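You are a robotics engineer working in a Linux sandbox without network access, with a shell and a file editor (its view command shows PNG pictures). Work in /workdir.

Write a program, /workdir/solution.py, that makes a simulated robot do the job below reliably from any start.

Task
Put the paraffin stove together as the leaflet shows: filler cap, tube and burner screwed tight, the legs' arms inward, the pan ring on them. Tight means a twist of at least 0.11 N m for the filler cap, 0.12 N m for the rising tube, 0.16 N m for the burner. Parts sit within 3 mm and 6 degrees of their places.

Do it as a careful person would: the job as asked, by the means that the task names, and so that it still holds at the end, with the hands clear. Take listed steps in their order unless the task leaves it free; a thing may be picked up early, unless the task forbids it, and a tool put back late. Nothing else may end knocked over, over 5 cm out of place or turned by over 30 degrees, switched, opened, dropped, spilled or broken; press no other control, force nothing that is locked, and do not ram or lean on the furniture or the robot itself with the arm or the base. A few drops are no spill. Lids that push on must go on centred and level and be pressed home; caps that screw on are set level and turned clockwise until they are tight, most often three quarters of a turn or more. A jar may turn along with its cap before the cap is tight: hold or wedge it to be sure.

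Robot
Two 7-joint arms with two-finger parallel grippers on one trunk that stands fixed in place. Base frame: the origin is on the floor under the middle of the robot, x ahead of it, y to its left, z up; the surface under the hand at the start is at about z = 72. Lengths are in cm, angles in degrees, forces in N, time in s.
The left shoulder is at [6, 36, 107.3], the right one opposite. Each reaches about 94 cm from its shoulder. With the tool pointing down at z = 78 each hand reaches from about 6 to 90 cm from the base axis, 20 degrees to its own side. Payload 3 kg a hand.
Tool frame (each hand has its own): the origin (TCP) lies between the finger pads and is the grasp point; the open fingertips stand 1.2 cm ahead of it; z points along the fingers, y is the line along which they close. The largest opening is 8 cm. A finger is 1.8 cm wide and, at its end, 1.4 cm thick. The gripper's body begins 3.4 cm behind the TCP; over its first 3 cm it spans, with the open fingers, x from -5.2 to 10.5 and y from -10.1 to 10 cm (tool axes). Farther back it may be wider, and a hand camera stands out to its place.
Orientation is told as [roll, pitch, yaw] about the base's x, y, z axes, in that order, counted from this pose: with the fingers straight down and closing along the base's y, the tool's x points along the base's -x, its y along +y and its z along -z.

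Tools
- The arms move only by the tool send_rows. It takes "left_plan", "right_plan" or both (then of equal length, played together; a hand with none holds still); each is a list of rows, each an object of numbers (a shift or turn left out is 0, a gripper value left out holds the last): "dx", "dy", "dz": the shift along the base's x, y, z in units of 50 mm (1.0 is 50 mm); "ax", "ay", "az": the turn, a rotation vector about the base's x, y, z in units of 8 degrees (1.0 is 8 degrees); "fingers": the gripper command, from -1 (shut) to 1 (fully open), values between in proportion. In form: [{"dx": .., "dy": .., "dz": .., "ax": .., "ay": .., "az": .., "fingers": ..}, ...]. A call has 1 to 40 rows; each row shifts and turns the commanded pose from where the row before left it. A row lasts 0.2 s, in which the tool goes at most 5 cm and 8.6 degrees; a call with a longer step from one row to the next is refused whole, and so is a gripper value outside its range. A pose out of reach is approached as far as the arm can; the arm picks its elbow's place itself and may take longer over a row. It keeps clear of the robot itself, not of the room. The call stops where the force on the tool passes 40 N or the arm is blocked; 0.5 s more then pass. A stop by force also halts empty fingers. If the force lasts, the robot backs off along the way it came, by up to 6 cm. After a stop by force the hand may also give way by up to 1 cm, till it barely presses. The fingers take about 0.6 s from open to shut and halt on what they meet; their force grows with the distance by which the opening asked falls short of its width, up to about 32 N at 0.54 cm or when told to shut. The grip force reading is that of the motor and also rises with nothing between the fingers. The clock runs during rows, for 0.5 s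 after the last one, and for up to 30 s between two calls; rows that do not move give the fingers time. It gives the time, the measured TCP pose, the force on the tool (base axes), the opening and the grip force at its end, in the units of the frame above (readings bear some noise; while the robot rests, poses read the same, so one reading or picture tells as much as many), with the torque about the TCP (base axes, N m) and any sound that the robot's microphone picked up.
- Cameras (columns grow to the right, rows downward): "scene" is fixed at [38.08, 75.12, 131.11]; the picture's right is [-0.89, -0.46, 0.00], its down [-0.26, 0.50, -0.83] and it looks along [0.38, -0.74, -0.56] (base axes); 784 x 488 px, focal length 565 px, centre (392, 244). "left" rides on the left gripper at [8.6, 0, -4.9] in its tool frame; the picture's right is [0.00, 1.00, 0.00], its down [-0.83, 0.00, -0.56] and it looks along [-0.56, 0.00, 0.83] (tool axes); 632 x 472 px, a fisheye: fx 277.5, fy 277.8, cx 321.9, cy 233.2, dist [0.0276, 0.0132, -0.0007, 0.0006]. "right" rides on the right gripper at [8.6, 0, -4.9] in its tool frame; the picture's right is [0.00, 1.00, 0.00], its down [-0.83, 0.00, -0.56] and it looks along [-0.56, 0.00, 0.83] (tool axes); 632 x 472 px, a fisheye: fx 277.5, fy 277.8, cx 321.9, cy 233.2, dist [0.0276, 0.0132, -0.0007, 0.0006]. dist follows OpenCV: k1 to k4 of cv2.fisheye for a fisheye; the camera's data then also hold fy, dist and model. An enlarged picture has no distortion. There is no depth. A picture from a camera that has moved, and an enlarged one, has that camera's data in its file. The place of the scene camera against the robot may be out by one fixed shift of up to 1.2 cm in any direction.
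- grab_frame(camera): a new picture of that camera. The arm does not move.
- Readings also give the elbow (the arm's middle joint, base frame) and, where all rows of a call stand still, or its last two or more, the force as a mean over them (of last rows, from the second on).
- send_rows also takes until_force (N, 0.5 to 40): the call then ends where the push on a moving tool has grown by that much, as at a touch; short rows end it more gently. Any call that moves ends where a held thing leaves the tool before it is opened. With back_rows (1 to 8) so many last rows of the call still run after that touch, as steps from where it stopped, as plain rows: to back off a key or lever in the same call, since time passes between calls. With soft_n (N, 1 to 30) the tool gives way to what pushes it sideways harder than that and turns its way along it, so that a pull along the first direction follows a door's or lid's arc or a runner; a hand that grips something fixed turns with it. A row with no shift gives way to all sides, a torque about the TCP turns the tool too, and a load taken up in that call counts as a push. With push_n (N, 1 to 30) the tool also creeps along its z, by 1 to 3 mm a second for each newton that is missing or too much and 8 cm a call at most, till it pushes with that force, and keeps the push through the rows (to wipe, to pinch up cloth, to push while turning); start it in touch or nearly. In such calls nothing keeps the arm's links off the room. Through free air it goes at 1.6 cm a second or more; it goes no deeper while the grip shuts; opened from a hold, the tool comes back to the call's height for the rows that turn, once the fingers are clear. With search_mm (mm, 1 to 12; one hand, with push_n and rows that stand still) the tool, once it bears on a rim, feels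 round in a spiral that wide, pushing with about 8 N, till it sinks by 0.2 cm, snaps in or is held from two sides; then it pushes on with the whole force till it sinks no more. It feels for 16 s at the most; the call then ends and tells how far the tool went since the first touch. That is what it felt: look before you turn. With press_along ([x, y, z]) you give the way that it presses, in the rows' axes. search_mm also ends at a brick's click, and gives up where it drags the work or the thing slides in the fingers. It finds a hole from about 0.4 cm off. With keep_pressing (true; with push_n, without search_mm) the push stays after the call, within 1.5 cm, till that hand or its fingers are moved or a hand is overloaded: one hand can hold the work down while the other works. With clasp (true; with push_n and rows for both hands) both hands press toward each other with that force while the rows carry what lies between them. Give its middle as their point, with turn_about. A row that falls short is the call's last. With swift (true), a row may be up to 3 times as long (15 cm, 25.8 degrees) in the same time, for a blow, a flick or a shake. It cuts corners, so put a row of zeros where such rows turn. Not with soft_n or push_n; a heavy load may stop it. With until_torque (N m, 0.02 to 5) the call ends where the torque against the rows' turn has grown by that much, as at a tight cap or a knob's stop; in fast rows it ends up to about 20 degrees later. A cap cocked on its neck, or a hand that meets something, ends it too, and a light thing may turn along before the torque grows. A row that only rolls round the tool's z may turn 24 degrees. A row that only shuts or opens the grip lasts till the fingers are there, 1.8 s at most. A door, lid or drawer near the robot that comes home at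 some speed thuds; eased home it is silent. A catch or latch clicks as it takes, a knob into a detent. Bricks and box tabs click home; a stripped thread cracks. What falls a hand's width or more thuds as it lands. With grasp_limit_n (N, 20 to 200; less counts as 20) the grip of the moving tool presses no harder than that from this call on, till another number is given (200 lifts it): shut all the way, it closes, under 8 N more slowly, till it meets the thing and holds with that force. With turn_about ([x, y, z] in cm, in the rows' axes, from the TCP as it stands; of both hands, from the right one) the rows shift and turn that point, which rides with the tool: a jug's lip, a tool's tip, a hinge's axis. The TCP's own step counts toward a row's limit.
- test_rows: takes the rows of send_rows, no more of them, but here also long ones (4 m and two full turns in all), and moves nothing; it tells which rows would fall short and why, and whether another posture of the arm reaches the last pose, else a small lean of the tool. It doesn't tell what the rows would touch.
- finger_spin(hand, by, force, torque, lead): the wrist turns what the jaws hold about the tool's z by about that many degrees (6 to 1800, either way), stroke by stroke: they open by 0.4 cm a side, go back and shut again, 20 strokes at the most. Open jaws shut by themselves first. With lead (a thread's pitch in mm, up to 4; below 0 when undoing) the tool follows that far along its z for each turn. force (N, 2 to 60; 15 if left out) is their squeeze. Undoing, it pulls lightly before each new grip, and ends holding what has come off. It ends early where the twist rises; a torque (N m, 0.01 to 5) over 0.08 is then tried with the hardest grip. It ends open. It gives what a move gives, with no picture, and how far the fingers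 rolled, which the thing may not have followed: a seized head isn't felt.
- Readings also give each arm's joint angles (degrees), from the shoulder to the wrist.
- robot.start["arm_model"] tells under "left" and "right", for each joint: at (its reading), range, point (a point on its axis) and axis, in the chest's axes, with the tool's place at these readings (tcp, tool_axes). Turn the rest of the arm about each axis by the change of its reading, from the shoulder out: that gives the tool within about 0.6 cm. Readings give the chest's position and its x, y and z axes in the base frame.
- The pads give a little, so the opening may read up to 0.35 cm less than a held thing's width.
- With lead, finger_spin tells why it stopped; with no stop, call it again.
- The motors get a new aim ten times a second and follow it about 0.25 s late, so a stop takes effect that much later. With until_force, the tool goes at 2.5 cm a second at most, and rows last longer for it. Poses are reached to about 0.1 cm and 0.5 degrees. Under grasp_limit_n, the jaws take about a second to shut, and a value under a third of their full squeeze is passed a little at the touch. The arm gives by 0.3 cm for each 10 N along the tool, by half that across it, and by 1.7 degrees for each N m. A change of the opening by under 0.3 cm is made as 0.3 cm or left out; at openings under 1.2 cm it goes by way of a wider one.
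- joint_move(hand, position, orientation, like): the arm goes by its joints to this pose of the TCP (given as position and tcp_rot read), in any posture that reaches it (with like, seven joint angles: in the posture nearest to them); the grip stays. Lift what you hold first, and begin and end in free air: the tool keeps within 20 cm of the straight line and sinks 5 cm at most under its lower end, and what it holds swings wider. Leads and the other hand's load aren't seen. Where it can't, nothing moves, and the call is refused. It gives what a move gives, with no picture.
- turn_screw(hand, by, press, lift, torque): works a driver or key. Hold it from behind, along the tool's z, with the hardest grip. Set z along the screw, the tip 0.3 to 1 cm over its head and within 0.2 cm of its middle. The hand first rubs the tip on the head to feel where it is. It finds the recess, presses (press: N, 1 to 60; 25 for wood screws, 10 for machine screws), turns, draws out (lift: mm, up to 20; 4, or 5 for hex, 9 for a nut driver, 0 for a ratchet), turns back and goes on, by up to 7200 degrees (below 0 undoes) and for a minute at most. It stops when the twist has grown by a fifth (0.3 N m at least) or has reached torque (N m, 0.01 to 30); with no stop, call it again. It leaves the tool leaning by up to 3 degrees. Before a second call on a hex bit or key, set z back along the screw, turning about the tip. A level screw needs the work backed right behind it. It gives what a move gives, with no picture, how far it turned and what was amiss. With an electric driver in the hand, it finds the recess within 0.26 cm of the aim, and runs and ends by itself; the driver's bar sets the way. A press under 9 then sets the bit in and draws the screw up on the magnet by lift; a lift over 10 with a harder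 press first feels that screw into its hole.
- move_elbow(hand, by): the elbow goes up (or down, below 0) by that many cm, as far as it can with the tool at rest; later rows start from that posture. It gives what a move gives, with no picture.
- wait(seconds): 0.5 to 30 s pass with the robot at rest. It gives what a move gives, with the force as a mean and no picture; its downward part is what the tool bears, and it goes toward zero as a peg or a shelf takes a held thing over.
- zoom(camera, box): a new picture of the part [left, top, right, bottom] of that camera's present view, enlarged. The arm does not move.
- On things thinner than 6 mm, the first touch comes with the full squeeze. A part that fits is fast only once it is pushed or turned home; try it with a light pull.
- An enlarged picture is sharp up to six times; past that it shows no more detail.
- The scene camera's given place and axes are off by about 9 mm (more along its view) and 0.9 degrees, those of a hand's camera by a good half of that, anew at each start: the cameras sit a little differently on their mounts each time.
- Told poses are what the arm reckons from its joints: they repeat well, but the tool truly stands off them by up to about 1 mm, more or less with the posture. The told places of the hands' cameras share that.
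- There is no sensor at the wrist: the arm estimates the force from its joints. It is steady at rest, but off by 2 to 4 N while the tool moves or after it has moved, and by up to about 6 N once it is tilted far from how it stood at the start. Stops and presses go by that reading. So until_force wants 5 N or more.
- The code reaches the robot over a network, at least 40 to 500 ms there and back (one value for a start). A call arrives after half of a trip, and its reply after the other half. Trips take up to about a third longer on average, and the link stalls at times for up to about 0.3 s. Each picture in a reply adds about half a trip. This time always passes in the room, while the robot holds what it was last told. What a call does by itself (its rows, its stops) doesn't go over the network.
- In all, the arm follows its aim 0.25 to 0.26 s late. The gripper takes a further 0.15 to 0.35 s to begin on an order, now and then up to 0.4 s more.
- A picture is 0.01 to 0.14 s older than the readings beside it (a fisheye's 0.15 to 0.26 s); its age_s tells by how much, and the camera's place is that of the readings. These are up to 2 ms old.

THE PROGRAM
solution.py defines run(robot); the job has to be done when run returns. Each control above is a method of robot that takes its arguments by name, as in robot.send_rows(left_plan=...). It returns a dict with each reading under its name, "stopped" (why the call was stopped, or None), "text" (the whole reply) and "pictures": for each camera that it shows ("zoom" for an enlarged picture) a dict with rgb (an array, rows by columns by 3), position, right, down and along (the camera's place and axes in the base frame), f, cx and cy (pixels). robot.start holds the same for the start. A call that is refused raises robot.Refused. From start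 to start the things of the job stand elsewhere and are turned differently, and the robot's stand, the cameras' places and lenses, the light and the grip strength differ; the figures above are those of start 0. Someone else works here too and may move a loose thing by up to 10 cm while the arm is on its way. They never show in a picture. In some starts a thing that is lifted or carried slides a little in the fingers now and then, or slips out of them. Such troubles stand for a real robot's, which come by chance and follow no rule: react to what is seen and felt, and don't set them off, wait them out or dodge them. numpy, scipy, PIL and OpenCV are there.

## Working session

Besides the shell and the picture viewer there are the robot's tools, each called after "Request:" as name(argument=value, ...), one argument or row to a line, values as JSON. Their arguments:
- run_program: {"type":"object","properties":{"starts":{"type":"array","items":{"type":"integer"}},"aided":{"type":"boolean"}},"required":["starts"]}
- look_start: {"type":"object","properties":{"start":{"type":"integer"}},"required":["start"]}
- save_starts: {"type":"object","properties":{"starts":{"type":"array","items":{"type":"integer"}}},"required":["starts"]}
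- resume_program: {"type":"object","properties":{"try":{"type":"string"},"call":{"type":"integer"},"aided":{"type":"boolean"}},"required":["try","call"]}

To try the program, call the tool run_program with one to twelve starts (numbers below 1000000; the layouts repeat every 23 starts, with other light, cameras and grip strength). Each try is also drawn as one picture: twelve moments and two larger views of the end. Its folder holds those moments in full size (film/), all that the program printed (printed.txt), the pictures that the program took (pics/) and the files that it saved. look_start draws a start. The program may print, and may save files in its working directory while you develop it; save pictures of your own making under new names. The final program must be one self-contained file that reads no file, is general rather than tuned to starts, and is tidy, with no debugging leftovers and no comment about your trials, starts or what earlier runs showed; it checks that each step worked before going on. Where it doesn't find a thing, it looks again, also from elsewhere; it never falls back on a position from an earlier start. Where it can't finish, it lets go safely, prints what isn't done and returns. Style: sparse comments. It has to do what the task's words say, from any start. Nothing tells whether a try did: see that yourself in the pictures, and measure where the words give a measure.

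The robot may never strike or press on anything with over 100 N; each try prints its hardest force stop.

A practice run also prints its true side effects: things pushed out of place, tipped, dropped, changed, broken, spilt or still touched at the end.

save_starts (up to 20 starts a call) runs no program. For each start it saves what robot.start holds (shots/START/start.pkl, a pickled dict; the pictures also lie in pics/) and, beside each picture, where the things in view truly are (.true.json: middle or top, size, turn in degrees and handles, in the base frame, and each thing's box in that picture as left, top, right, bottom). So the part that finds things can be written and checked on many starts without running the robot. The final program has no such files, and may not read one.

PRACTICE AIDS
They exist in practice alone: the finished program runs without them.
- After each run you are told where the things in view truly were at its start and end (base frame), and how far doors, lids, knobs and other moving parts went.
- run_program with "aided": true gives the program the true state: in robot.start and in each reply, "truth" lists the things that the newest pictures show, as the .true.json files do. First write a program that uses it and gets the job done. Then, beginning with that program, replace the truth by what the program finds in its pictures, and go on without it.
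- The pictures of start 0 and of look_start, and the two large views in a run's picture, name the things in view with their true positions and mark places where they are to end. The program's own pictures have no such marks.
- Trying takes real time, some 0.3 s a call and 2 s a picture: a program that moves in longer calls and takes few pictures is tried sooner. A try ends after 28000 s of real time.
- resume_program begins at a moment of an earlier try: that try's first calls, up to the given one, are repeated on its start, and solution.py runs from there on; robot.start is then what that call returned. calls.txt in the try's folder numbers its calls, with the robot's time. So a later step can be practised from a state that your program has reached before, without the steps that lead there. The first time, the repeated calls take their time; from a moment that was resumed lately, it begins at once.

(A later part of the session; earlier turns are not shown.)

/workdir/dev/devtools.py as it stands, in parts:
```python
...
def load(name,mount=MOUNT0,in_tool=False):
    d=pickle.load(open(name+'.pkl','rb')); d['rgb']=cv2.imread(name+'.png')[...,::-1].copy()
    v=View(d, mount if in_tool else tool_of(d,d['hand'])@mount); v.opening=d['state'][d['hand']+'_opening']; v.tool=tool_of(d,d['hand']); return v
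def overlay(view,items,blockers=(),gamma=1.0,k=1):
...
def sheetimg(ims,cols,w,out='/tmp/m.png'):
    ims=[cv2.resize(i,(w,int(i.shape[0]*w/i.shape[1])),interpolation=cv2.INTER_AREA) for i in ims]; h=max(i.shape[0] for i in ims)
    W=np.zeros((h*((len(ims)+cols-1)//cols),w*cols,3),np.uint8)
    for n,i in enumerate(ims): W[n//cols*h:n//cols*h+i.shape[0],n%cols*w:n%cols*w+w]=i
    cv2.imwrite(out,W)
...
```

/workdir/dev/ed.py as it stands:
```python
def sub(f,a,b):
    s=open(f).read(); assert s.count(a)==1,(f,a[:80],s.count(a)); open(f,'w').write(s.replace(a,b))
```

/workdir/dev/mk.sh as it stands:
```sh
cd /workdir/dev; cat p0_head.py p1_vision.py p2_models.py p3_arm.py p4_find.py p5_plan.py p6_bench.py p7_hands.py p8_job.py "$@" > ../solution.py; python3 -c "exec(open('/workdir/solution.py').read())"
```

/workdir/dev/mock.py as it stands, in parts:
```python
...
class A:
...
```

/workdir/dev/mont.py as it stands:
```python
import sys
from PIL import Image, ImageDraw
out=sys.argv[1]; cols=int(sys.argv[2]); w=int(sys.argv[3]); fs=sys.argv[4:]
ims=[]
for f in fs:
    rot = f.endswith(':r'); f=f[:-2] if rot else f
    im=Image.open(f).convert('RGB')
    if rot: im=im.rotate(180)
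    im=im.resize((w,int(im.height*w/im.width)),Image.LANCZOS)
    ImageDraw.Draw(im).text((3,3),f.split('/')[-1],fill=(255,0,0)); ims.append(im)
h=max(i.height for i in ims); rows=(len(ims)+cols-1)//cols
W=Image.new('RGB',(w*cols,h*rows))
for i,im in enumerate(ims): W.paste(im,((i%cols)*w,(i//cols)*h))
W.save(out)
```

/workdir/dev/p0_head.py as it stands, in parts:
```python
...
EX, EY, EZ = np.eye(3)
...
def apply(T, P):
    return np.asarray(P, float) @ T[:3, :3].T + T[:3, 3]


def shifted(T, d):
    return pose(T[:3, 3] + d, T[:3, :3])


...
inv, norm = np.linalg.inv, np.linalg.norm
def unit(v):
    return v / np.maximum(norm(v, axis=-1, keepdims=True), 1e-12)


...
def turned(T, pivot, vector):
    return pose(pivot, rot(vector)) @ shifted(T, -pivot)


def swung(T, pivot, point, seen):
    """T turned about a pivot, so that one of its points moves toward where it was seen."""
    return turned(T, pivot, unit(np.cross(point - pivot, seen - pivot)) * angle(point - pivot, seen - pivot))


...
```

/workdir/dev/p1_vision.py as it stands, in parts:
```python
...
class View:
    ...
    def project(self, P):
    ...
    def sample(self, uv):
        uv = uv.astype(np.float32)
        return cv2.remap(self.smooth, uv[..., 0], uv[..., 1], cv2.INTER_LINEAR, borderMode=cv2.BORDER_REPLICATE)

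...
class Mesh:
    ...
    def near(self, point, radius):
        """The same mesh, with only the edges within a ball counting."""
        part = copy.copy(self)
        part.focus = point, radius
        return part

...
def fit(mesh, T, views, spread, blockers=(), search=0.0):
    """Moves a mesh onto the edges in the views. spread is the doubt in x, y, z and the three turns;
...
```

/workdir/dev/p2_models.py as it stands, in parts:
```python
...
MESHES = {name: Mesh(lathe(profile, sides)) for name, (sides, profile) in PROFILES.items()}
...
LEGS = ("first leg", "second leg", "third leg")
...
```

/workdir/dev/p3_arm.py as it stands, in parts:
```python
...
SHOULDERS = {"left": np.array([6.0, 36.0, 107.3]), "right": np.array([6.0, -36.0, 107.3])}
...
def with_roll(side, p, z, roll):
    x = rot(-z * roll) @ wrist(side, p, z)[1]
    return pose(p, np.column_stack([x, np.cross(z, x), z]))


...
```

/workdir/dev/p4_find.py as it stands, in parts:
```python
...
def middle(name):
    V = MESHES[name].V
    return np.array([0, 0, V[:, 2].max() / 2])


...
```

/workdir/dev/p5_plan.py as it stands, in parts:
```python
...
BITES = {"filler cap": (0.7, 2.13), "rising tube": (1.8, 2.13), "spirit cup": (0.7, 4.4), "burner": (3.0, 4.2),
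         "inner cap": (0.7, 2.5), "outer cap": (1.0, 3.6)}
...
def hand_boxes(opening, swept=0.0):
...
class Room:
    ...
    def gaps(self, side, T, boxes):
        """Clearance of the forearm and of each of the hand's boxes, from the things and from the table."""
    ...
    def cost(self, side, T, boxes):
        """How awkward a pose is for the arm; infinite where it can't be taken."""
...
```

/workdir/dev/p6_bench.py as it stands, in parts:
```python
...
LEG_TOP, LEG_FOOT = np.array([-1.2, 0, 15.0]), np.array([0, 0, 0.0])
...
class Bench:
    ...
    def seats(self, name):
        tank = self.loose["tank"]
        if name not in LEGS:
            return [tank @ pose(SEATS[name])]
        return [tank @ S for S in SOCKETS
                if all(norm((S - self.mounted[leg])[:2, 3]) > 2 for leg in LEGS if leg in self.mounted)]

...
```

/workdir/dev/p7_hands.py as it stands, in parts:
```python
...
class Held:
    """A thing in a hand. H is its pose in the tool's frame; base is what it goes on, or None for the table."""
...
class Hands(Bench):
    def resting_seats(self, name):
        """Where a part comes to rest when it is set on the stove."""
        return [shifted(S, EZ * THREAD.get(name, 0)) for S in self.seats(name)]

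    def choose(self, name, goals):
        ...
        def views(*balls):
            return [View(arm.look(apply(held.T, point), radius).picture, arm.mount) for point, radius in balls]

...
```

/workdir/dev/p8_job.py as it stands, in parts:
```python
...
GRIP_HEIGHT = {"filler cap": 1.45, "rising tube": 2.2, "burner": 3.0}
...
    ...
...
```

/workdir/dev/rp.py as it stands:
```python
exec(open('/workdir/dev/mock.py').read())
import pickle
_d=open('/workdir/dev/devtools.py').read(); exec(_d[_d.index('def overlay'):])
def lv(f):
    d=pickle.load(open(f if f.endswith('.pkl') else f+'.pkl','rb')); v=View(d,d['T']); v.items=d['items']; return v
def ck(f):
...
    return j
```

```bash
        arm.go(shifted(goal, EZ * 0.5) @ inv(self.held.H), step=0.5, turn=4)
        self.lower(goal)
        T = pose((*self.held.T[:2, 3], goal[2, 3]), goal[:3, :3])
        self.release(arm)
        self.loose[name], score = self.locate(arm, name, T, T[:3, 3])
        if score < SURE[name]:
            self.forget(name)

    def insert(self, goal):
        held, arm, name, base = self.held, self.held.arm, self.held.name, self.held.base
        self.carry(goal, ENTRY[name] + 1.5)
        goal = self.sight(arm, goal, base, RECEIVER.get(name))
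        planned = goal @ inv(held.H)
        self.measure()
        goal = aligned(name, goal, held.T)
        if norm(rotvec(inv(planned) @ goal @ inv(held.H))) > 8:
            raise Trouble(f"the {name} has turned in the fingers")
        across = unit(arm.T[:3, 1] * (1, 1, 0))
        nudge = np.array(NUDGES[(held.tries - 1) % len(NUDGES)]) @ [np.cross(across, EZ), across]
        above = shifted(goal, nudge + EZ * (ENTRY[name] + 0.4)) @ inv(held.H)
        arm.go(shifted(above, EZ * 0.6), above, step=0.4, turn=3)
        arm.settle(above)
        gap = self.lower(goal)
        if gap > 0.25:
            arm.go(shifted(above, EZ), step=0.6)
            raise Trouble(f"the {name} didn't go home")
        self.release(arm)
        self.confirm(arm, name, goal, base)

    def confirm(self, arm, name, goal, base):
        """Sees whether a part that was let go sits in its place."""
        T, score = self.inspect(arm, name, goal, (0.15, 0.15, 0.06, 2, 2, 6 if name in SCREWED[:2] else 0), 0.4)
        if score < SURE[name] - 0.08:
            self.upset.add(name)
            self.lost_at.append(goal[:2, 3])
            raise Trouble(f"the {name} isn't where it was put")
        if base == "tank" and in_place(name, T, goal):
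            self.mounted[name] = inv(self.loose["tank"]) @ (T if name in LEGS else aligned(name, goal, T))
        else:
            self.loose[name] = T

    def deliver(self):
        """Tries once to put the held thing where it is to go; after many tries, puts it aside."""
        held = self.held
        held.tries += 1
        self.survey([held.base or "tank"])
        if held.base == "tank":
            goals = self.resting_seats(held.name)
        elif held.base == "holder":
            goals = [S @ flat(0, 0, 0, turn) for S in self.free_slots() for turn in (0, 180)]
        elif held.tries == 1:
            goals = [held.goal]
        else:
            turns = [R for posture in postures(held.name, True) for R in posture[::2]]
            goals = [resting(held.name, R, *spot) for spot in self.spots(held.name) for R in turns]
        goal = self.suitable(goals) if held.tries <= len(NUDGES) + 1 else None
        if goal is not None:
            held.goal = goal
            return self.insert(goal) if held.base else self.set_down(goal)
        if held.base is None and held.tries > 1:
            raise Trouble(f"there is no place for the {held.name}")
        held.base, held.tries = "holder" if held.name in LEGS and held.base == "tank" else None, 1

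    def spots(self, name, shun=None):
        """Free places on the table for a thing, the handiest first."""
        P, radius = GRID[::4, ::4], extent(name)
        others = np.concatenate([apply(T, MESHES[other].cloud) for other, T in self.poses().items() if other != name]
                                + ([] if shun is None else [shun]))
        gap, tall = (cKDTree(cloud[:, :2]).query(P[..., :2])[0] for cloud in (others, others[others[:, 2] > TABLE + 4.5]))
        here = (self.held.T if self.held else self.loose[name])[:3, 3]
        reach = np.minimum(*(strain(side, P) + strain(side, self.loose["tank"][:3, 3]) for side in SHOULDERS))
        cost = norm(P - here, axis=-1) / 10 + reach + np.maximum(5.5 + radius - gap, 0) + np.maximum(11.5 - tall, 0) / 4
        cost[(gap < radius + 2.5) | (self.margin()[::4, ::4] < radius + 3)] = np.inf
        for _ in range(6):
            best = np.unravel_index(cost.argmin(), cost.shape)
            if cost[best] < np.inf:
                yield P[best][:2]
            cost[norm(P - P[best], axis=-1) < 5] = np.inf

    def stopovers(self, name, shun):
        """Resting poses on the table from which a thing can be put in its place, the best first."""
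        room, seats, rated = self.room(name), self.resting_seats(name)[:1], []
        lying = abs(self.loose[name][2, 2]) < 0.7
        for rank, spot in enumerate(self.spots(name, shun)):
            for R in [rot(EZ * turn) @ LYING for turn in range(0, 360, 30)] if lying else [np.eye(3)]:
                T = resting(name, R, *spot)
                onward = plans(name, T, seats, room, room, (-48, 48, -52, 52) if lying else TILTS[:5])
                if onward or shun is not None:
                    rated.append((rank / 2 + (onward[0].cost if onward else 30), T))
        return [[T] for _, T in sorted(rated, key=first)[:12]]

    def shift(self, name, shun=None):
        """Starts to put a thing where, and how, it is easier to take. False if there is no way to."""
        if name in LEGS:
            distance = norm(self.loose[name][:2, 3]) - 2 if self.in_holder(name) else np.inf
            choices = [[S @ flat(0, 0, 0, turn) for turn in (0, 180)]
                       for S in sorted(self.free_slots(), key=lambda S: S[0, 3]) if norm(S[:2, 3]) < distance]
        else:
            choices = self.stopovers(name, shun)
        for goals in choices:
            plan = self.choose(name, goals)
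            if plan:
                self.take(name, plan, "holder" if name in LEGS else None)
                return True
        return False


EOF
python3 - <<'EOF'
old=open('/workdir/dev/old/p7_job.py').read()
wp=old[old.index('    def work_places(self):'):old.index('    def place_tank(self):')]
open('/workdir/dev/p8_job.py','w').write('''# ---------------------------------------------------------------- the job

PITCH = {"filler cap": 0.15, "rising tube": 0.125, "burner": 0.125}
PRESS = {"filler cap": 12, "rising tube": 10, "burner": 14}
GRIP_HEIGHT = {"filler cap": 1.45, "rising tube": 2.2, "burner": 3.0}
STROKE = 240
FOOTPRINT = ([((0, 0, 0), 6.2)] + [(S[:3, 3], 1.0) for S in SOCKETS]
             + [(apply(flat(0, 0, 0, 30), (r, 0, 0)), 1.1) for r in (7, 8.6)])


class Job(Hands):
    def __init__(self, robot):
        super().__init__(robot)
        self.tight, self.work_place = set(), None

    def undone(self):
        return [name for name in ORDER if name not in (self.tight if name in SCREWED else self.mounted)]

    # the tank's place

'''+wp.replace('''[name for name in ORDER if name not in self.mounted]''','self.undone()').replace('''source = nearest_leg if name in LEGS else self.loose[name][:3, 3]''','''source = nearest_leg if name in LEGS else self.poses()[name][:3, 3]''')+'''    def place_tank(self):
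        """Takes one step toward having the tank where the hands can work on it."""
        tank = self.loose["tank"]
        for goal, in_the_way in self.work_places():
            if norm(goal - tank) < 0.01:
                self.work_place = goal[:3, 3]
                return
            slide = [nudged(tank, share * np.r_[goal[:3, 3] - tank[:3, 3], rotvec(goal[:3, :3] @ tank[:3, :3].T)])
                     for share in np.linspace(0, 1, 7)]
            room = self.room("tank", *in_the_way)
            for plan in plans("tank", tank, [goal], room, room, TILTS[:11])[:6]:
                arm, boxes = self.arms[plan.side], hand_boxes(plan.width + 0.6)
                if (all(room.cost(plan.side, T @ plan.grip, boxes) < np.inf for T in slide)
                        and arm.can_reach(*(T @ plan.grip for T in slide[::3]))):
                    if not in_the_way:
                        return self.drag_tank(plan)
                    if self.shift(in_the_way[0], np.concatenate([apply(T, MESHES["tank"].cloud[::5]) for T in slide])):
                        return
                    break
        self.work_place = tank[:3, 3]

    def drag_tank(self, plan):
        if self.take("tank", plan):
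            arm = self.held.arm
            try:
                arm.go(shifted(plan.goal, EZ * 0.05) @ inv(self.held.H), step=0.8, turn=3, until_force=18)
            finally:
                self.loose["tank"] = flat(*self.held.T[:2, 3], TABLE, heading(self.held.T[:3, 0]))
                self.release(arm)
            self.scan(plan.goal[:2, 3], arm=arm)
            if "tank" in self.loose and norm((self.loose["tank"] - plan.goal)[:3, 3]) < 1:
                self.work_place = plan.goal[:3, 3]

    # screwing

    def spinner(self, name):
        """An arm that can turn a part through a whole stroke at its seat."""
        room, boxes = self.room(name), hand_boxes(BITES[name][1] + 1.2)
        point = self.seats(name)[0][:3, 3] + EZ * (GRIP_HEIGHT[name] + 0.1)
        for side in sorted(self.arms, key=lambda side: wrist(side, point, -EZ)[0]):
            stroke = [with_roll(side, point, -EZ, ROLL_RANGE[side][1] - 20 - a) for a in range(0, STROKE + 31, 10)]
            if all(room.cost(side, T, boxes) < np.inf for T in stroke):
                return self.arms[side]
        return None

    def gauge(self, arm, name):
        """Sees how a part stands on its stud; returns how far it has yet to go down, or None if that can't be seen."""
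        tank = self.loose["tank"]
        found, score = fit(MESHES["tank"], tank, [arm.look(self.seats(name)[0][:3, 3] - EZ, 5.5)],
                           (0.3, 0.3, 0.06, 0, 0, 0.7), self.blockers(arm, "tank"), 0.45)
        if score < 0.45:
            self.withdraw(arm)
            self.forget("tank")
            raise Trouble("the tank isn't where it was")
        self.loose["tank"] = found
        T, seat = self.poses()[name], self.seats(name)[0]
        view, blockers = arm.look(apply(T, middle(name)), extent(name) + 0.8), self.blockers(arm, name)
        T, score = max((fit(MESHES[name], shifted(T, EZ * up) @ flat(0, 0, 0, turn), [view], (0.02, 0.02, 0.2, 0, 0, 8), blockers)
                        for up in (-0.2, -0.08, 0.05) for turn in (0, 15)), key=second)
        if score < 0.5:
            return None
        self.mounted[name] = flat(*SEATS[name][:2], T[2, 3] - found[2, 3], heading((inv(found) @ T)[:3, 0]))
        return T[2, 3] - seat[2, 3]

    def twist(self, arm, name, turn):
        """Turns the gripped part clockwise under a push; returns how far the tank went along."""
        rows = int(np.ceil(abs(turn) / (5 if abs(turn) <= 30 else 15)))
        poses = [nudged(arm.aim, np.r_[0, 0, 0, 0, 0, -turn * k / rows]) for k in range(rows + 1)]
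        stopped = arm.follow(poses[:1] + poses, push_n=PRESS[name])
        arm.aim = pose((*poses[-1][:2, 3], arm.T[2, 3]), poses[-1][:3, :3]) if not stopped else arm.T
        tank, part, view = self.loose["tank"], self.poses()[name], arm.frame()
        blockers = [arm.blockers(), MESHES[name].faces_at(part)]
        found = max((fit(MESHES["tank"], turned(tank, part[:3, 3], -EZ * a), [view], (0.15, 0.15, 0.06, 0, 0, 3), blockers)
                     for a in np.linspace(0, turn, int(abs(turn) / 6) + 1)), key=second)[0]
        along = wrap(heading(tank[:3, 0]) - heading(found[:3, 0]))
        if abs(along) > 1:
            self.loose["tank"] = found
        self.mounted[name] = self.mounted[name] @ flat(0, 0, 0, along - turn)
        return along

    def screw(self, arm, name):
        """Turns a part down its thread till the tank, pressed onto the table, turns along with it."""
        opening, resistance = BITES[name][1] + 1.2, 0.0

        def grip_pose(above=0.0):
            T = self.poses()[name]
            G = with_roll(arm.side, T[:3, 3] + EZ * (GRIP_HEIGHT[name] + above), -EZ, ROLL_RANGE[arm.side][1] - 35)
            return nudged(G, np.r_[0, 0, 0, 0, 0, wrap(heading(T[:3, 0]) - heading(G[:3, 0]), 30)])

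        self.travel(arm, grip_pose(4), opening)
        self.gauge(arm, name)
        for _ in range(10):
            arm.go(grip_pose(), step=0.5, turn=20)
            free = ((self.gauge(arm, name) or 0) - 0.06) / PITCH[name] * 360
            arm.go(grip_pose())
            arm.settle(grip_pose())
            arm.grip(0, grasp_limit_n=200)
            left = STROKE if abs(arm.opening - BITES[name][1]) < 0.4 else 0
            while left and resistance < 12:
                turn = min(left, 120 if free > 120 else 24)
                along = self.twist(arm, name, turn)
                left, free, resistance = left - turn, free - turn, max(along, resistance + along - 1.5, 0)
            arm.go(shifted(arm.aim, EZ * 0.03 * max(arm.reading("force")[2] - 2, 0)))
            arm.grip(opening)
            if resistance >= 12:
                break
        gap = self.gauge(arm, name)
        self.withdraw(arm)
        if resistance < 12 or (gap or 0) > 0.2:
            raise Trouble(f"the {name} didn't come tight")
        self.tight.add(name)

    # the whole

    def step(self):
        """Does the next thing that the assembly needs."""
        if self.held:
            return self.deliver()
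        if self.missing():
            return self.survey()
        name = self.undone()[0]
        if name in LEGS:
            name = min((leg for leg in LEGS if leg in self.loose), key=lambda leg: self.loose[leg][0, 3])
        if self.work_place is None or norm(self.work_place - self.loose["tank"][:3, 3]) > 3:
            return self.place_tank()
        arm = self.spinner(name) if name in SCREWED else None
        if arm and name in self.mounted:
            return self.screw(arm, name)
        if arm or name not in SCREWED:
            plan = self.choose(name, self.resting_seats(name))
            if plan:
                return self.take(name, plan, "tank")
            if self.shift(name):
                return None
        self.work_place = None
        raise Trouble(f"there is no way to fit the {name} from here")


''')
EOF
sed -i 's/p6_bench.py "\$@"/p6_bench.py p7_hands.py p8_job.py "$@"/' mk.sh
cat > e10.py <<'EOF'
def run(robot):
    b=Job(robot); setup(b); trace(b); RD['verbose']=0
    if robot.start['time_s']>0: restore(b,robot.start)
    else:
        for a in b.arms.values(): a.calibrate()
    bad=0
    for i in range(80):
        if not b.undone(): break
        checkpoint(b)
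        try:
            try: b.step()
            finally: b.check_hold()
        except Trouble as t:
            print(f"\nTROUBLE[{RD['r']['time_s']:.0f}]",str(t)[:100],end=''); snap(f'trouble{bad}'); bad+=1
            if bad>RD.get('patience',3): break
    for a in b.arms.values():
        if not b.held: b.park(a)
    print('\nundone',b.undone()); report(b)
EOF
python3 - <<'EOF'
s=open('/workdir/dev/dbg.py').read()
s=s[:s.index('def trace(b):')]
s=s.replace("n=[n for n,m in MESHES.items() if m is mesh][0]","n=[n for n,m in MESHES.items() if m.V is mesh.V][0]").replace("[(n,T)],bl)","[(n,T)],bl,mesh)").replace("items=(),blockers=()):","items=(),blockers=(),mesh=None):").replace("p=Probe(MESHES[n],T,view,3,blockers)","p=Probe(mesh or MESHES[n],T,view,3,blockers)")
s=s.replace("d['items']=[(n,T) for n,T in items]","d['items']=[(n,T) for n,T in items]; d['blockers']=[np.float32(x) for x in blockers]")
s=s.replace("s='e(%.0f,%.0f,%.0f)'%tuple(e*10)","s='e(%d,%d,%d)'%tuple(np.rint(e*10))")
a=s.index('def view_pose'); b=s.index('def down(')
s=s[:a]+s[b:]
s+='''
import glob,os
def rel(name):
    t={t['name']:t for t in RD['r'].get('truth',[])}
    if 'stove tank' not in t or NM.get(name,name) not in t: return ''
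    a,b=t['stove tank'],t[NM.get(name,name)]
    return f"[y{a['yaw']:.0f} foot{b['foot_top_z'][0]} t{b['tilt']} r{wrap(b['yaw']-a['yaw']):.0f}]"
def checkpoint(b):
    d={k:(dict(v) if isinstance(v,dict) else v) for k,v in b.__dict__.items() if not callable(v) and k not in('arms','held')}
    d['held']=b.held and dict(b.held.__dict__,arm=b.held.arm.side)
    d['arms']={s:(a.mount,a.aim) for s,a in b.arms.items()}
    d['where']=RD['r']['left_position']+RD['r']['right_position']
    pickle.dump(d,open(f"ck_{RD['r']['time_s']:.1f}.pkl",'wb'))
def restore(b,start):
    c=[(abs(float(f.split('ck_')[1][:-4])-start['time_s']),-os.path.getmtime(f),f) for f in glob.glob('/workdir/runs/*/ck_*.pkl')]
    for _,_,f in sorted(c)[:30]:
        d=pickle.load(open(f,'rb'))
        if norm(np.array(d['where'])-np.array(list(start['left_position'])+list(start['right_position'])))<.3: break
    else: raise SystemExit('no checkpoint')
    for s,(m,aim) in d.pop('arms').items(): b.arms[s].mount,b.arms[s].aim=m,aim
    h=d.pop('held'); d.pop('where')
    for k,v in d.items():
        if k=='loose': dict.update(b.loose,v)
        else: setattr(b,k,v)
    if h: b.held=Held.__new__(Held); b.held.__dict__.update(h,arm=b.arms[h['arm']])
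def trace(b):
    def hook(n,after):
        f=getattr(b,n)
        def g(*a,**k):
            RD['f0']=len(FITS) and FITS[-1]; RD['H']=b.held and b.held.H.copy()
            r=f(*a,**k); after(r,*a,**k); return r
        setattr(b,n,g)
    def num(): RD['n']=RD.get('n',0)+1; return f"s{RD['n']:03d}"
    def P(s): print(s,end='')
    def took(r,name,p,*a):
        a=b.arms[p.side]; P(f"\\n[{RD['r']['time_s']:.0f}] {name[:6]} {p.side[0]} c{p.cost:.0f} {angle((p.start@p.grip)[:3,2],-EZ):.0f}/{angle((p.goal@p.grip)[:3,2],-EZ):.0f}>{p.goal[0,3]:.0f},{p.goal[1,3]:.0f},{p.goal[2,3]:.0f}"+(f" L{FITS[-1][3][1]:.2f}" if r else ' False'))
    hook('take',took)
    def measured(r):
        h=b.held; k=[i for i,f in enumerate(FITS) if f[3][0] is h.H][-1]; d=inv(RD['H'])@h.H; p=apply(inv(RD['H']),(0,0,0))
        P(f" H{FITS[k][3][1]:.2f}{err(h.name,h.T)} d{norm(apply(h.H,p)):.1f}/{norm(rotvec(d)):.0f}"); snap(num()+'_held',k)
    hook('measure',measured)
    hook('lower',lambda r,*a,**k: P(f" gap{r:.2f}"))
    hook('sight',lambda r,*a: (P(f" S{FITS[-1][3][1]:.2f}{'w' if FITS[-1][0].focus[1]>5 else ''}"),snap(num()+'_sight')))
    def confirmed(r,arm,name,goal,base):
        T,q=FITS[-1][3]; o=inv(goal)@T; P(f" C{q:.2f} {norm(o[:2,3]):.2f},{o[2,3]:.2f},{angle(o[:3,2],EZ):.0f}{'' if name in b.mounted else ' LOOSE'}"); snap(num()+'_put')
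    hook('confirm',confirmed)
    hook('gauge',lambda r,arm,name: P(f" g{r*100:.0f}" if r is not None else ' g?'))
    hook('twist',lambda r,arm,name,turn: abs(r)>1.5 and P(f" a{r:.0f}/{turn}T{arm.reading('ft_torque')[2]:.2f}"))
    hook('screw',lambda r,arm,name: P(f" T0 {arm.reading('ft_torque')[2]:.2f}{rel(name)}"))
    f0=b.forget
    def forget(n): P(f" -{n[:6]}"); f0(n)
    b.forget=forget
_follow=Arm.follow
def follow(self,poses,opening=None,**o):
    s=_follow(self,poses,opening,**o)
    x=[l for l in extra(self.readings) if any(w in l for w in ('sound','hear','click','crack','thud'))]
    if x: print(' SOUND',x,end='')
    if s and o.get('until_force',99)>=10: print(f" STOP[{self.readings['time_s']:.0f}] {s[15:75]} left{np.round(poses[-1][:3,3]-self.T[:3,3],1)}",end='')
    return s
Arm.follow=follow
'''
open('/workdir/dev/dbg.py','w').write(s)
EOF
sh mk.sh dbg.py e10.py
```

```text
(no output)
```

Request:
run_program(
  starts=[7],
  aided=true,
)

```text
start 7: the program ran to its end; ended at 256 s after 168 calls; force stops 0; side effects: none; picture: runs/018_start7/film.png
truly, at the start (base frame, cm): stove tank middle [72.4, 8.8, 76.0], turned -27.0 degrees; stove leg middle [71.4, -7.9, 80.8], turned -78.0 degrees; stove leg middle [76.8, -6.7, 80.8], turned -78.0 degrees; stove leg middle [82.2, -5.6, 80.8], turned -78.0 degrees; pan ring middle [72.1, -25.9, 72.4], turned 118.0 degrees; spirit cup middle [69.2, 30.6, 72.6], turned 67.0 degrees; inner burner cap middle [58.9, 22.1, 72.6], turned 179.0 degrees; outer burner cap middle [81.1, 43.7, 72.9], turned -12.0 degrees; filler cap middle [72.4, 40.5, 72.7], turned 168.0 degrees; rising tube middle [76.5, 27.4, 73.1], turned 82.0 degrees; burner middle [63.3, 39.7, 74.0], turned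 -34.0 degrees; leg holder middle [77.3, -8.1, 73.8], turned -78.0 degrees
truly, at the end (base frame, cm): stove tank middle [65.9, 5.4, 76.0], turned -47.0 degrees; stove leg middle [71.4, -7.9, 80.8], turned -78.0 degrees; stove leg middle [76.8, -6.7, 80.8], turned -78.0 degrees; stove leg middle [82.2, -5.6, 80.8], turned -78.0 degrees; pan ring middle [72.1, -25.9, 72.4], turned 118.0 degrees; spirit cup middle [69.2, 30.6, 72.6], turned 67.0 degrees; inner burner cap middle [58.9, 22.1, 72.6], turned 179.0 degrees; outer burner cap middle [81.1, 43.7, 72.9], turned -12.0 degrees; filler cap middle [61.7, 2.4, 79.9], turned 118.0 degrees; rising tube middle [76.5, 27.4, 73.1], turned 82.0 degrees; burner middle [63.3, 39.7, 74.0], turned -34.0 degrees; sheave middle [61.5, -56.5, 72.8], turned -90.0 degrees; sheave middle [61.5, -66.5, 72.8], turned -90.0 degrees; middle plate middle [72.0, -59.3, 73.6], turned -90.0 degrees

[64] tank l c0 0/0>63,6,72 L0.81
[95] filler l c0 0/0>61,2,80 L0.92 S0.74 H0.94e(-1,0,0) d0.0/0 gap0.04 C0.95 0.01,0.05,0 g47 g43 g36 g26 g16 g6 a7/24T0.53 a13/24T0.30 g-2 T0 0.31[y-47 foot79.2 t0 r165]
TROUBLE[245] there is no way to fit the rising tube from here
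TROUBLE[245] there is no way to fit the rising tube from here
TROUBLE[245] there is no way to fit the rising tube from here
TROUBLE[245] there is no way to fit the rising tube from here
undone ['rising tube', 'spirit cup', 'burner', 'inner cap', 'outer cap', 'first leg', 'second leg', 'third leg', 'pan ring']
tank e(0,1,0)y0; outer e(0,0,0); burner e(1,1,0); inner e(2,0,0); spirit e(0,0,0); rising e(1,0,-1); holder ; first e(1,0,0)y-0; second e(1,0,0)y-0; third e(1,1,0)y-0; pan e(1,1,0); filler e(0,0,0)
```

```bash
cd /workdir/dev && cat >> rp.py <<'EOF'
def ck(f):
    d=pickle.load(open(f,'rb')); j=Job.__new__(Job); j.arms={k:A(k) for k in SHOULDERS}
    for s,(m,aim) in d.pop('arms').items(): j.arms[s].mount,j.arms[s].aim=m,aim
    h=d.pop('held'); j.__dict__.update(d); j.held=None
    if h: j.held=Held.__new__(Held); j.held.__dict__.update(h,arm=j.arms[h['arm']])
    return j
EOF
ls ../runs/018_start7/ck*; cat > /tmp/a.py <<'EOF'
exec(open('/workdir/dev/rp.py').read())
j=ck(sorted(glob.glob('../runs/018_start7/ck_24*'))[0]); n='rising tube'
print(j.loose['tank'][:3,3],j.work_place,j.spinner(n),j.choose(n,j.resting_seats(n)))
room, boxes = j.room(n), hand_boxes(BITES[n][1] + 1.2)
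point = j.seats(n)[0][:3, 3] + EZ * (GRIP_HEIGHT[n] + 0.1)
for a in range(0,271,30):
    T=with_roll('left',point,-EZ,85-a); print(a,room.cost('left',T,boxes),room.gaps('left',T,boxes)[0])
EOF
python3 /tmp/a.py | cut -c1-200 | grep -v "^ "
```

```text
../runs/018_start7/ck_0.0.pkl
../runs/018_start7/ck_114.7.pkl
../runs/018_start7/ck_245.0.pkl
../runs/018_start7/ck_38.5.pkl
../runs/018_start7/ck_76.4.pkl
../runs/018_start7/ck_95.1.pkl
[64.86  5.35 72.02] [64.86  5.35 72.02] None Plan(cost=np.float64(4.412571270827057), side='left', grip=array([[-0.62,  0.  ,  0.79, -0.7 ],
0 0.5725 [16.46  3.    3.    3.    3.    3.    3.    2.8   2.85  1.15  1.15]
30 0.1375 [16.46  2.54  3.    3.    3.    3.    3.    2.85  2.74  1.15  1.15]
60 0.0625 [16.46  3.    3.    3.    3.    3.    2.79  2.85  1.77  1.15  1.02]
90 inf [16.46  3.    3.    3.    3.    3.    2.52  2.87  1.32  1.15  0.04]
120 inf [16.46  3.    3.    3.    3.    3.    2.52  2.85  1.33  1.15  0.05]
150 0.1625 [16.46  3.    3.    3.    3.    3.    2.83  2.85  1.81  1.15  1.1 ]
180 0.2375 [16.46  3.    3.    3.    3.    3.    3.    2.85  2.8   1.15  1.15]
210 0.31250000000000006 [16.46  2.54  3.    3.    3.    3.    3.    2.74  2.85  1.15  1.15]
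240 0.4275 [16.46  3.    3.    3.    3.    2.79  3.    1.77  2.85  1.02  1.15]
270 inf [16.46  3.    3.    3.    3.    2.52  3.    1.32  2.87  0.04  1.15]
```

```bash
cd /workdir/dev && python3 - <<'EOF'
exec(open('ed.py').read())
sub('p8_job.py','"rising tube": 2.2, "burner": 3.0}','"rising tube": 2.55, "burner": 3.0}')
sub('p8_job.py','hand_boxes(BITES[name][1] + 1.2)','hand_boxes(BITES[name][1] + 0.8)')
sub('p8_job.py','opening, resistance = BITES[name][1] + 1.2','opening, resistance = BITES[name][1] + 0.8')
EOF
sh mk.sh dbg.py e10.py; sed -i 's/+ 1.2)/+ .8)/' /tmp/a.py; python3 /tmp/a.py | cut -c1-200 | grep -v "^ " | head -6; grep -n " 245.0 " ../runs/018_start7/calls.txt
```

```text
[64.86  5.35 72.02] [64.86  5.35 72.02] <__main__.A object at 0x7f28097e0830> Plan(cost=np.float64(4.412571270827057), side='left', grip=array([[-0.62,  0.  ,  0.79, -0.7 ],
0 0.5725 [16.79  3.    3.    3.    3.    3.    3.    2.96  2.99  1.24  1.21]
30 0.1375 [16.79  2.54  3.    3.    3.    3.    3.    2.99  2.91  1.21  1.24]
60 0.0625 [16.79  3.    3.    3.    3.    3.    3.    2.99  2.08  1.21  1.03]
90 0.9976261476561024 [16.79  3.    3.    3.    3.    3.    2.87  3.    1.67  1.24  0.24]
120 1.2333257217659417 [16.79  3.    3.    3.    3.    3.    2.87  2.99  1.68  1.21  0.19]
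166:166 245.0 s send_rows
```

Request:
resume_program(
  try="018_start7",
  call=166,
  aided=true,
)

```text
start 7: the program ran to its end; ended at 1142 s after 581 calls; force stops 0; side effects: ps leg is still touched; picture: runs/019_start7/film.png
truly, at the start (base frame, cm): stove tank middle [72.4, 8.8, 76.0], turned -27.0 degrees; stove leg middle [71.4, -7.9, 80.8], turned -78.0 degrees; stove leg middle [76.8, -6.7, 80.8], turned -78.0 degrees; stove leg middle [82.2, -5.6, 80.8], turned -78.0 degrees; pan ring middle [72.1, -25.9, 72.4], turned 118.0 degrees; spirit cup middle [69.2, 30.6, 72.6], turned 67.0 degrees; inner burner cap middle [58.9, 22.1, 72.6], turned 179.0 degrees; outer burner cap middle [81.1, 43.7, 72.9], turned -12.0 degrees; filler cap middle [72.4, 40.5, 72.7], turned 168.0 degrees; rising tube middle [76.5, 27.4, 73.1], turned 82.0 degrees; burner middle [63.3, 39.7, 74.0], turned -34.0 degrees; leg holder middle [77.3, -8.1, 73.8], turned -78.0 degrees
truly, at the end (base frame, cm): stove tank middle [66.5, 4.7, 76.0], turned -93.0 degrees; stove leg middle [71.3, 4.9, 82.0], turned -2.0 degrees; stove leg middle [62.7, 0.7, 82.0], turned -123.0 degrees; stove leg middle [63.0, 10.5, 86.3], turned 118.0 degrees; pan ring middle [72.1, -25.9, 72.4], turned 118.0 degrees; spirit cup middle [65.8, 5.4, 83.0], turned 20.0 degrees; inner burner cap middle [65.7, 5.3, 86.6], turned 178.0 degrees; outer burner cap middle [65.8, 5.3, 86.8], turned -42.0 degrees; filler cap middle [61.4, 5.6, 79.9], turned 72.0 degrees; rising tube middle [65.7, 5.4, 81.4], turned 29.0 degrees; burner middle [65.7, 5.4, 84.7], turned -119.0 degrees; leg holder middle [77.3, -8.1, 73.8], turned -78.0 degrees; leaflet middle [105.4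, 6.4, 85.3], turned -90.0 degrees

[270] rising l c4 38/52>65,5,80 L0.76 SOUND ['heard: thud'] STOP[277] 10 (left hand): the held thing left the tool; the commanded  left[ -6.7 -11.8  -0. ]
TROUBLE[277] the rising tube slipped out of the fingers
[307] rising l c7 48/48>79,31,73 L0.78 H0.80e(0,0,1) d0.1/0 gap0.02
[354] rising l c4 40/52>65,5,80 L0.85 S0.84 H0.83e(0,0,0) d0.0/0 gap0.00 C0.86 0.07,0.05,0 g47 g47 g42 g34 g24 g16 g9 g1 a11/24T0.29 a11/24T0.32 g-1 T0 0.14[y-71 foot79.0 t0 r122]
[578] spirit l c0 0/0>65,5,82 L0.88 S0.75 H0.84e(0,0,0) d0.1/0 gap-0.02 C0.87 0.08,-0.02,0
[621] burner l c0 0/0>65,5,83 L0.84 SOUND ['heard: thud'] STOP[626] 4 (left hand): the held thing left the tool; the commanded p left[  1.2 -23.4  -0. ]
TROUBLE[626] the burner slipped out of the fingers
[649] burner l c0 0/0>65,5,83 L0.82 S0.71 H0.86e(0,0,0) d0.0/0 gap-0.04 C0.80 0.04,-0.02,0 g47 g47 g42 g31 g23 g15 g2 g-2 a6/24T0.70 a15/24T0.42 g-1 T0 0.26[y-93 foot82.7 t0 r-26]
[870] inner  l c2 0/0>66,5,86 L0.85 S0.74 H0.91e(0,0,0) d0.0/0 gap-0.00 C0.89 0.05,-0.00,0
[912] outer  l c2 10/10>66,5,86 L0.91 S0.68 H0.69e(-1,-1,-1) d0.0/0 gap0.02 C0.84 0.11,-0.04,0
[955] third  l c1 10/10>73,5,74 L0.85 S0.70 H0.85e(1,-1,1)y-1 d0.1/1 gap0.14 C0.67 0.19,-0.05,3
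[1012] second r c2 26/26>62,-1,74 L0.91 S0.81 H0.86e(-1,-2,0)y0 d0.1/2 gap2.99
TROUBLE[1030] the second leg didn't go home S0.83 H0.96e(-1,-1,0)y1 d0.1/2 gap0.05 C0.95 0.09,0.04,0
[1071] first  r c4 44/42>77,-8,73 L0.96 S0.78 H0.90e(0,0,1)y-0 d0.0/1 gap-0.04 C0.97 0.06,-0.05,1 LOOSE
[1116] first  r c2 1/0>62,12,74 L0.94 S0.75 H0.84e(2,-3,1)y-0 d0.1/2 gap3.06
TROUBLE[1142] the first leg didn't go home
undone ['first leg', 'pan ring']
tank e(2,-1,0)y0; holder e(-1,0,1); pan e(1,1,0); filler e(1,-1,0); rising e(1,-1,-1); spirit e(0,-1,0); burner e(1,-1,0); inner e(1,0,0); outer e(0,0,0); third e(0,0,-1)y-0; second e(1,-1,0)y0
```

```bash
cd /workdir/dev; ls ../runs/019_start7/s0*.png | tail -26 | xargs -n1 basename | tr '\n' ' '; R=../runs/019_start7; python3 mont.py /tmp/m.png 6 330 $(ls $R/s0*.png | grep -v put | tail -15)
```

```text
s012_held.png s013_put.png s014_sight.png s015_held.png s016_put.png s017_sight.png s018_held.png s018_held_1.png s019_put.png s019_put_1.png s020_sight.png s021_held.png s021_held_1.png s022_sight.png s023_held.png s023_held_1.png s024_put.png s024_put_1.png s025_sight.png s026_held.png s026_held_1.png s027_put.png s027_put_1.png s028_sight.png s029_held.png s029_held_1.png 
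```

View /tmp/m.png

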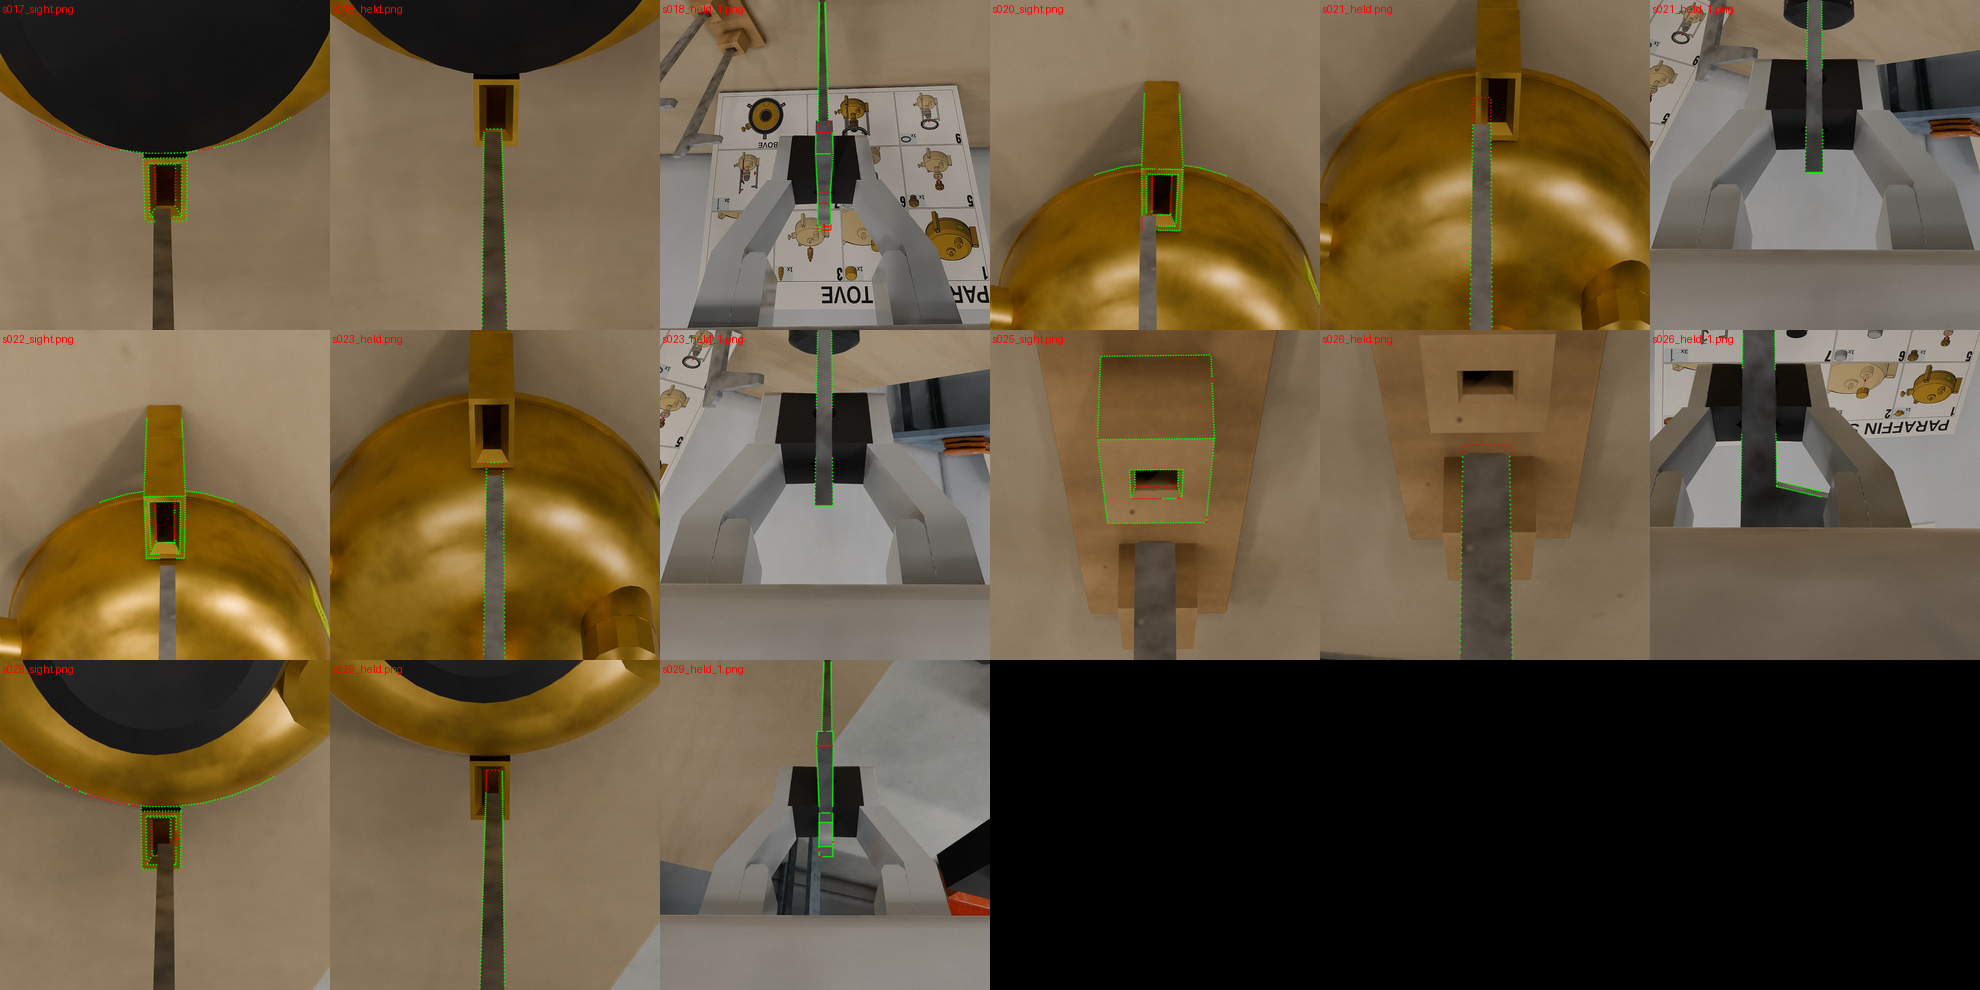

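```bash
cd /workdir/dev; cat > /tmp/new.py <<'EOF'
def fit_held_leg(H, views, blockers):
    """Fits a leg in the fingers. Its foot is taken to be the first clear edge on the way down its middle."""
    mesh, view = MESHES[LEGS[0]], views[0]
    H = fit(mesh.near(LEG_TOP, 13), H, views, (0.03, 0.08, 0.03, 1.5, 0.1, 1), blockers, 0.0)[0]
    H = fit(mesh.near(LEG_TOP, 3), H, views[1:], (0.3, 0.02, 0.3, 0, 1, 0), blockers, 0.4)[0]
    x, y, _ = apply(inv(H), view.eye)
    face = np.array([0.5 * np.sign(x), 0, 0] if abs(x) > abs(y) else [0, 0.2 * np.sign(y), 0])
    line = apply(H, face + np.outer(np.arange(4, -4, -0.02), EZ))
    colour = view.sample(view.project(line[:, None] + np.outer((-0.07, 0, 0.07), EY))).mean(1)
    slope = norm(colour[2:] - colour[:-2], axis=1) / norm(view.project(line[2:]) - view.project(line[:-2]), axis=1)
    ends = np.flatnonzero((slope > 3.5) & (slope == ndimage.maximum_filter1d(slope, 9)))
    if len(ends):
        foot, ray = apply(H, face), unit(line[ends[0] + 1] - view.eye)
        seen = view.eye + np.outer(np.arange(5, 35, 0.01), ray)
        H = swung(H, np.zeros(3), foot, seen[abs(norm(seen, axis=1) - norm(foot)).argmin()])
    DBG.append(slope[:ends[0]+12] if len(ends) else slope)
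    return fit(mesh, H, views, (0.03, 0.05, 0.03, 1, 0.1, 1), blockers)
EOF
cat > /tmp/a.py <<'EOF'
exec(open('/workdir/dev/rp.py').read()); DBG=[]; exec(open('/tmp/new.py').read())
ims=[]
for f in ['019_start7/s018','019_start7/s021','019_start7/s023','019_start7/s026','019_start7/s029']:
    vs=[lv(f'../runs/{f}_held'),lv(f'../runs/{f}_held_1')]; H0=vs[0].items[0][1]; bl=vs[0].picture['blockers']; out=[]
    for dx,dz,a in [(0,0,0),(0,0,2),(0,0,-2),(.2,.2,0),(-.2,.25,4),(0,-.25,-4)]:
        H,q=fit_held_leg(turned(shifted(H0,(dx,0,dz)),np.zeros(3),EY*a),vs,bl)
        out.append(f"{q:.2f} {np.round(H[:3,3],2)}")
        if not(dx or dz or a): ims+=[overlay(v,[(MESHES[LEGS[0]],H)],bl) for v in vs]; print(f,np.round(DBG[-1][:-20].max(),1),np.round(DBG[-1][-12],1),H0[:3,3])
    print('   ',' '.join(out))
sheetimg(ims,5,400)
EOF
python3 /tmp/a.py
```

```text
019_start7/s018 2.5 15.8 [ 2.26  0.   14.37]
    0.93 [ 2.16  0.   14.48] 0.84 [ 2.22  0.   14.27] 0.96 [ 2.15  0.   14.5 ] 0.93 [ 2.16  0.   14.48] 0.88 [ 2.2   0.   14.58] 0.84 [ 2.23 -0.   14.2 ]
019_start7/s021 3.2 20.1 [ 6.81  0.01 12.94]
    0.95 [ 6.24  0.   13.2 ] 0.95 [ 6.24  0.   13.2 ] 0.95 [ 6.24  0.   13.2 ] 0.82 [ 6.19 -0.   13.75] 0.95 [ 6.24  0.   13.2 ] 0.95 [ 6.24  0.   13.2 ]
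019_start7/s023 2.9 4.2 [ 6.56  0.01 13.07]
    0.76 [ 5.66 -0.02 13.47] 0.76 [ 5.66 -0.02 13.48] 0.76 [ 5.67 -0.02 13.47] 0.69 [ 5.64 -0.03 13.68] 0.76 [ 5.66 -0.02 13.48] 0.77 [ 5.67 -0.02 13.42]
019_start7/s026 2.2 10.8 [8.21 0.   8.84]
    0.92 [8.07 0.   8.97] 0.92 [8.07 0.   8.98] 0.93 [8.07 0.   8.97] 0.92 [8.07 0.   8.98] 0.92 [8.07 0.   8.98] 0.92 [8.07 0.   8.9 ]
019_start7/s029 3.0 21.8 [ 0.65 -0.01 14.58]
    0.91 [ 0.03 -0.02 14.57] 0.90 [ 0.03 -0.02 14.53] 0.93 [ 0.01 -0.02 14.63] 0.82 [-0.02 -0.01 14.66] 0.92 [-0.04 -0.02 14.63] 0.93 [ 0.01 -0.02 14.64]
```

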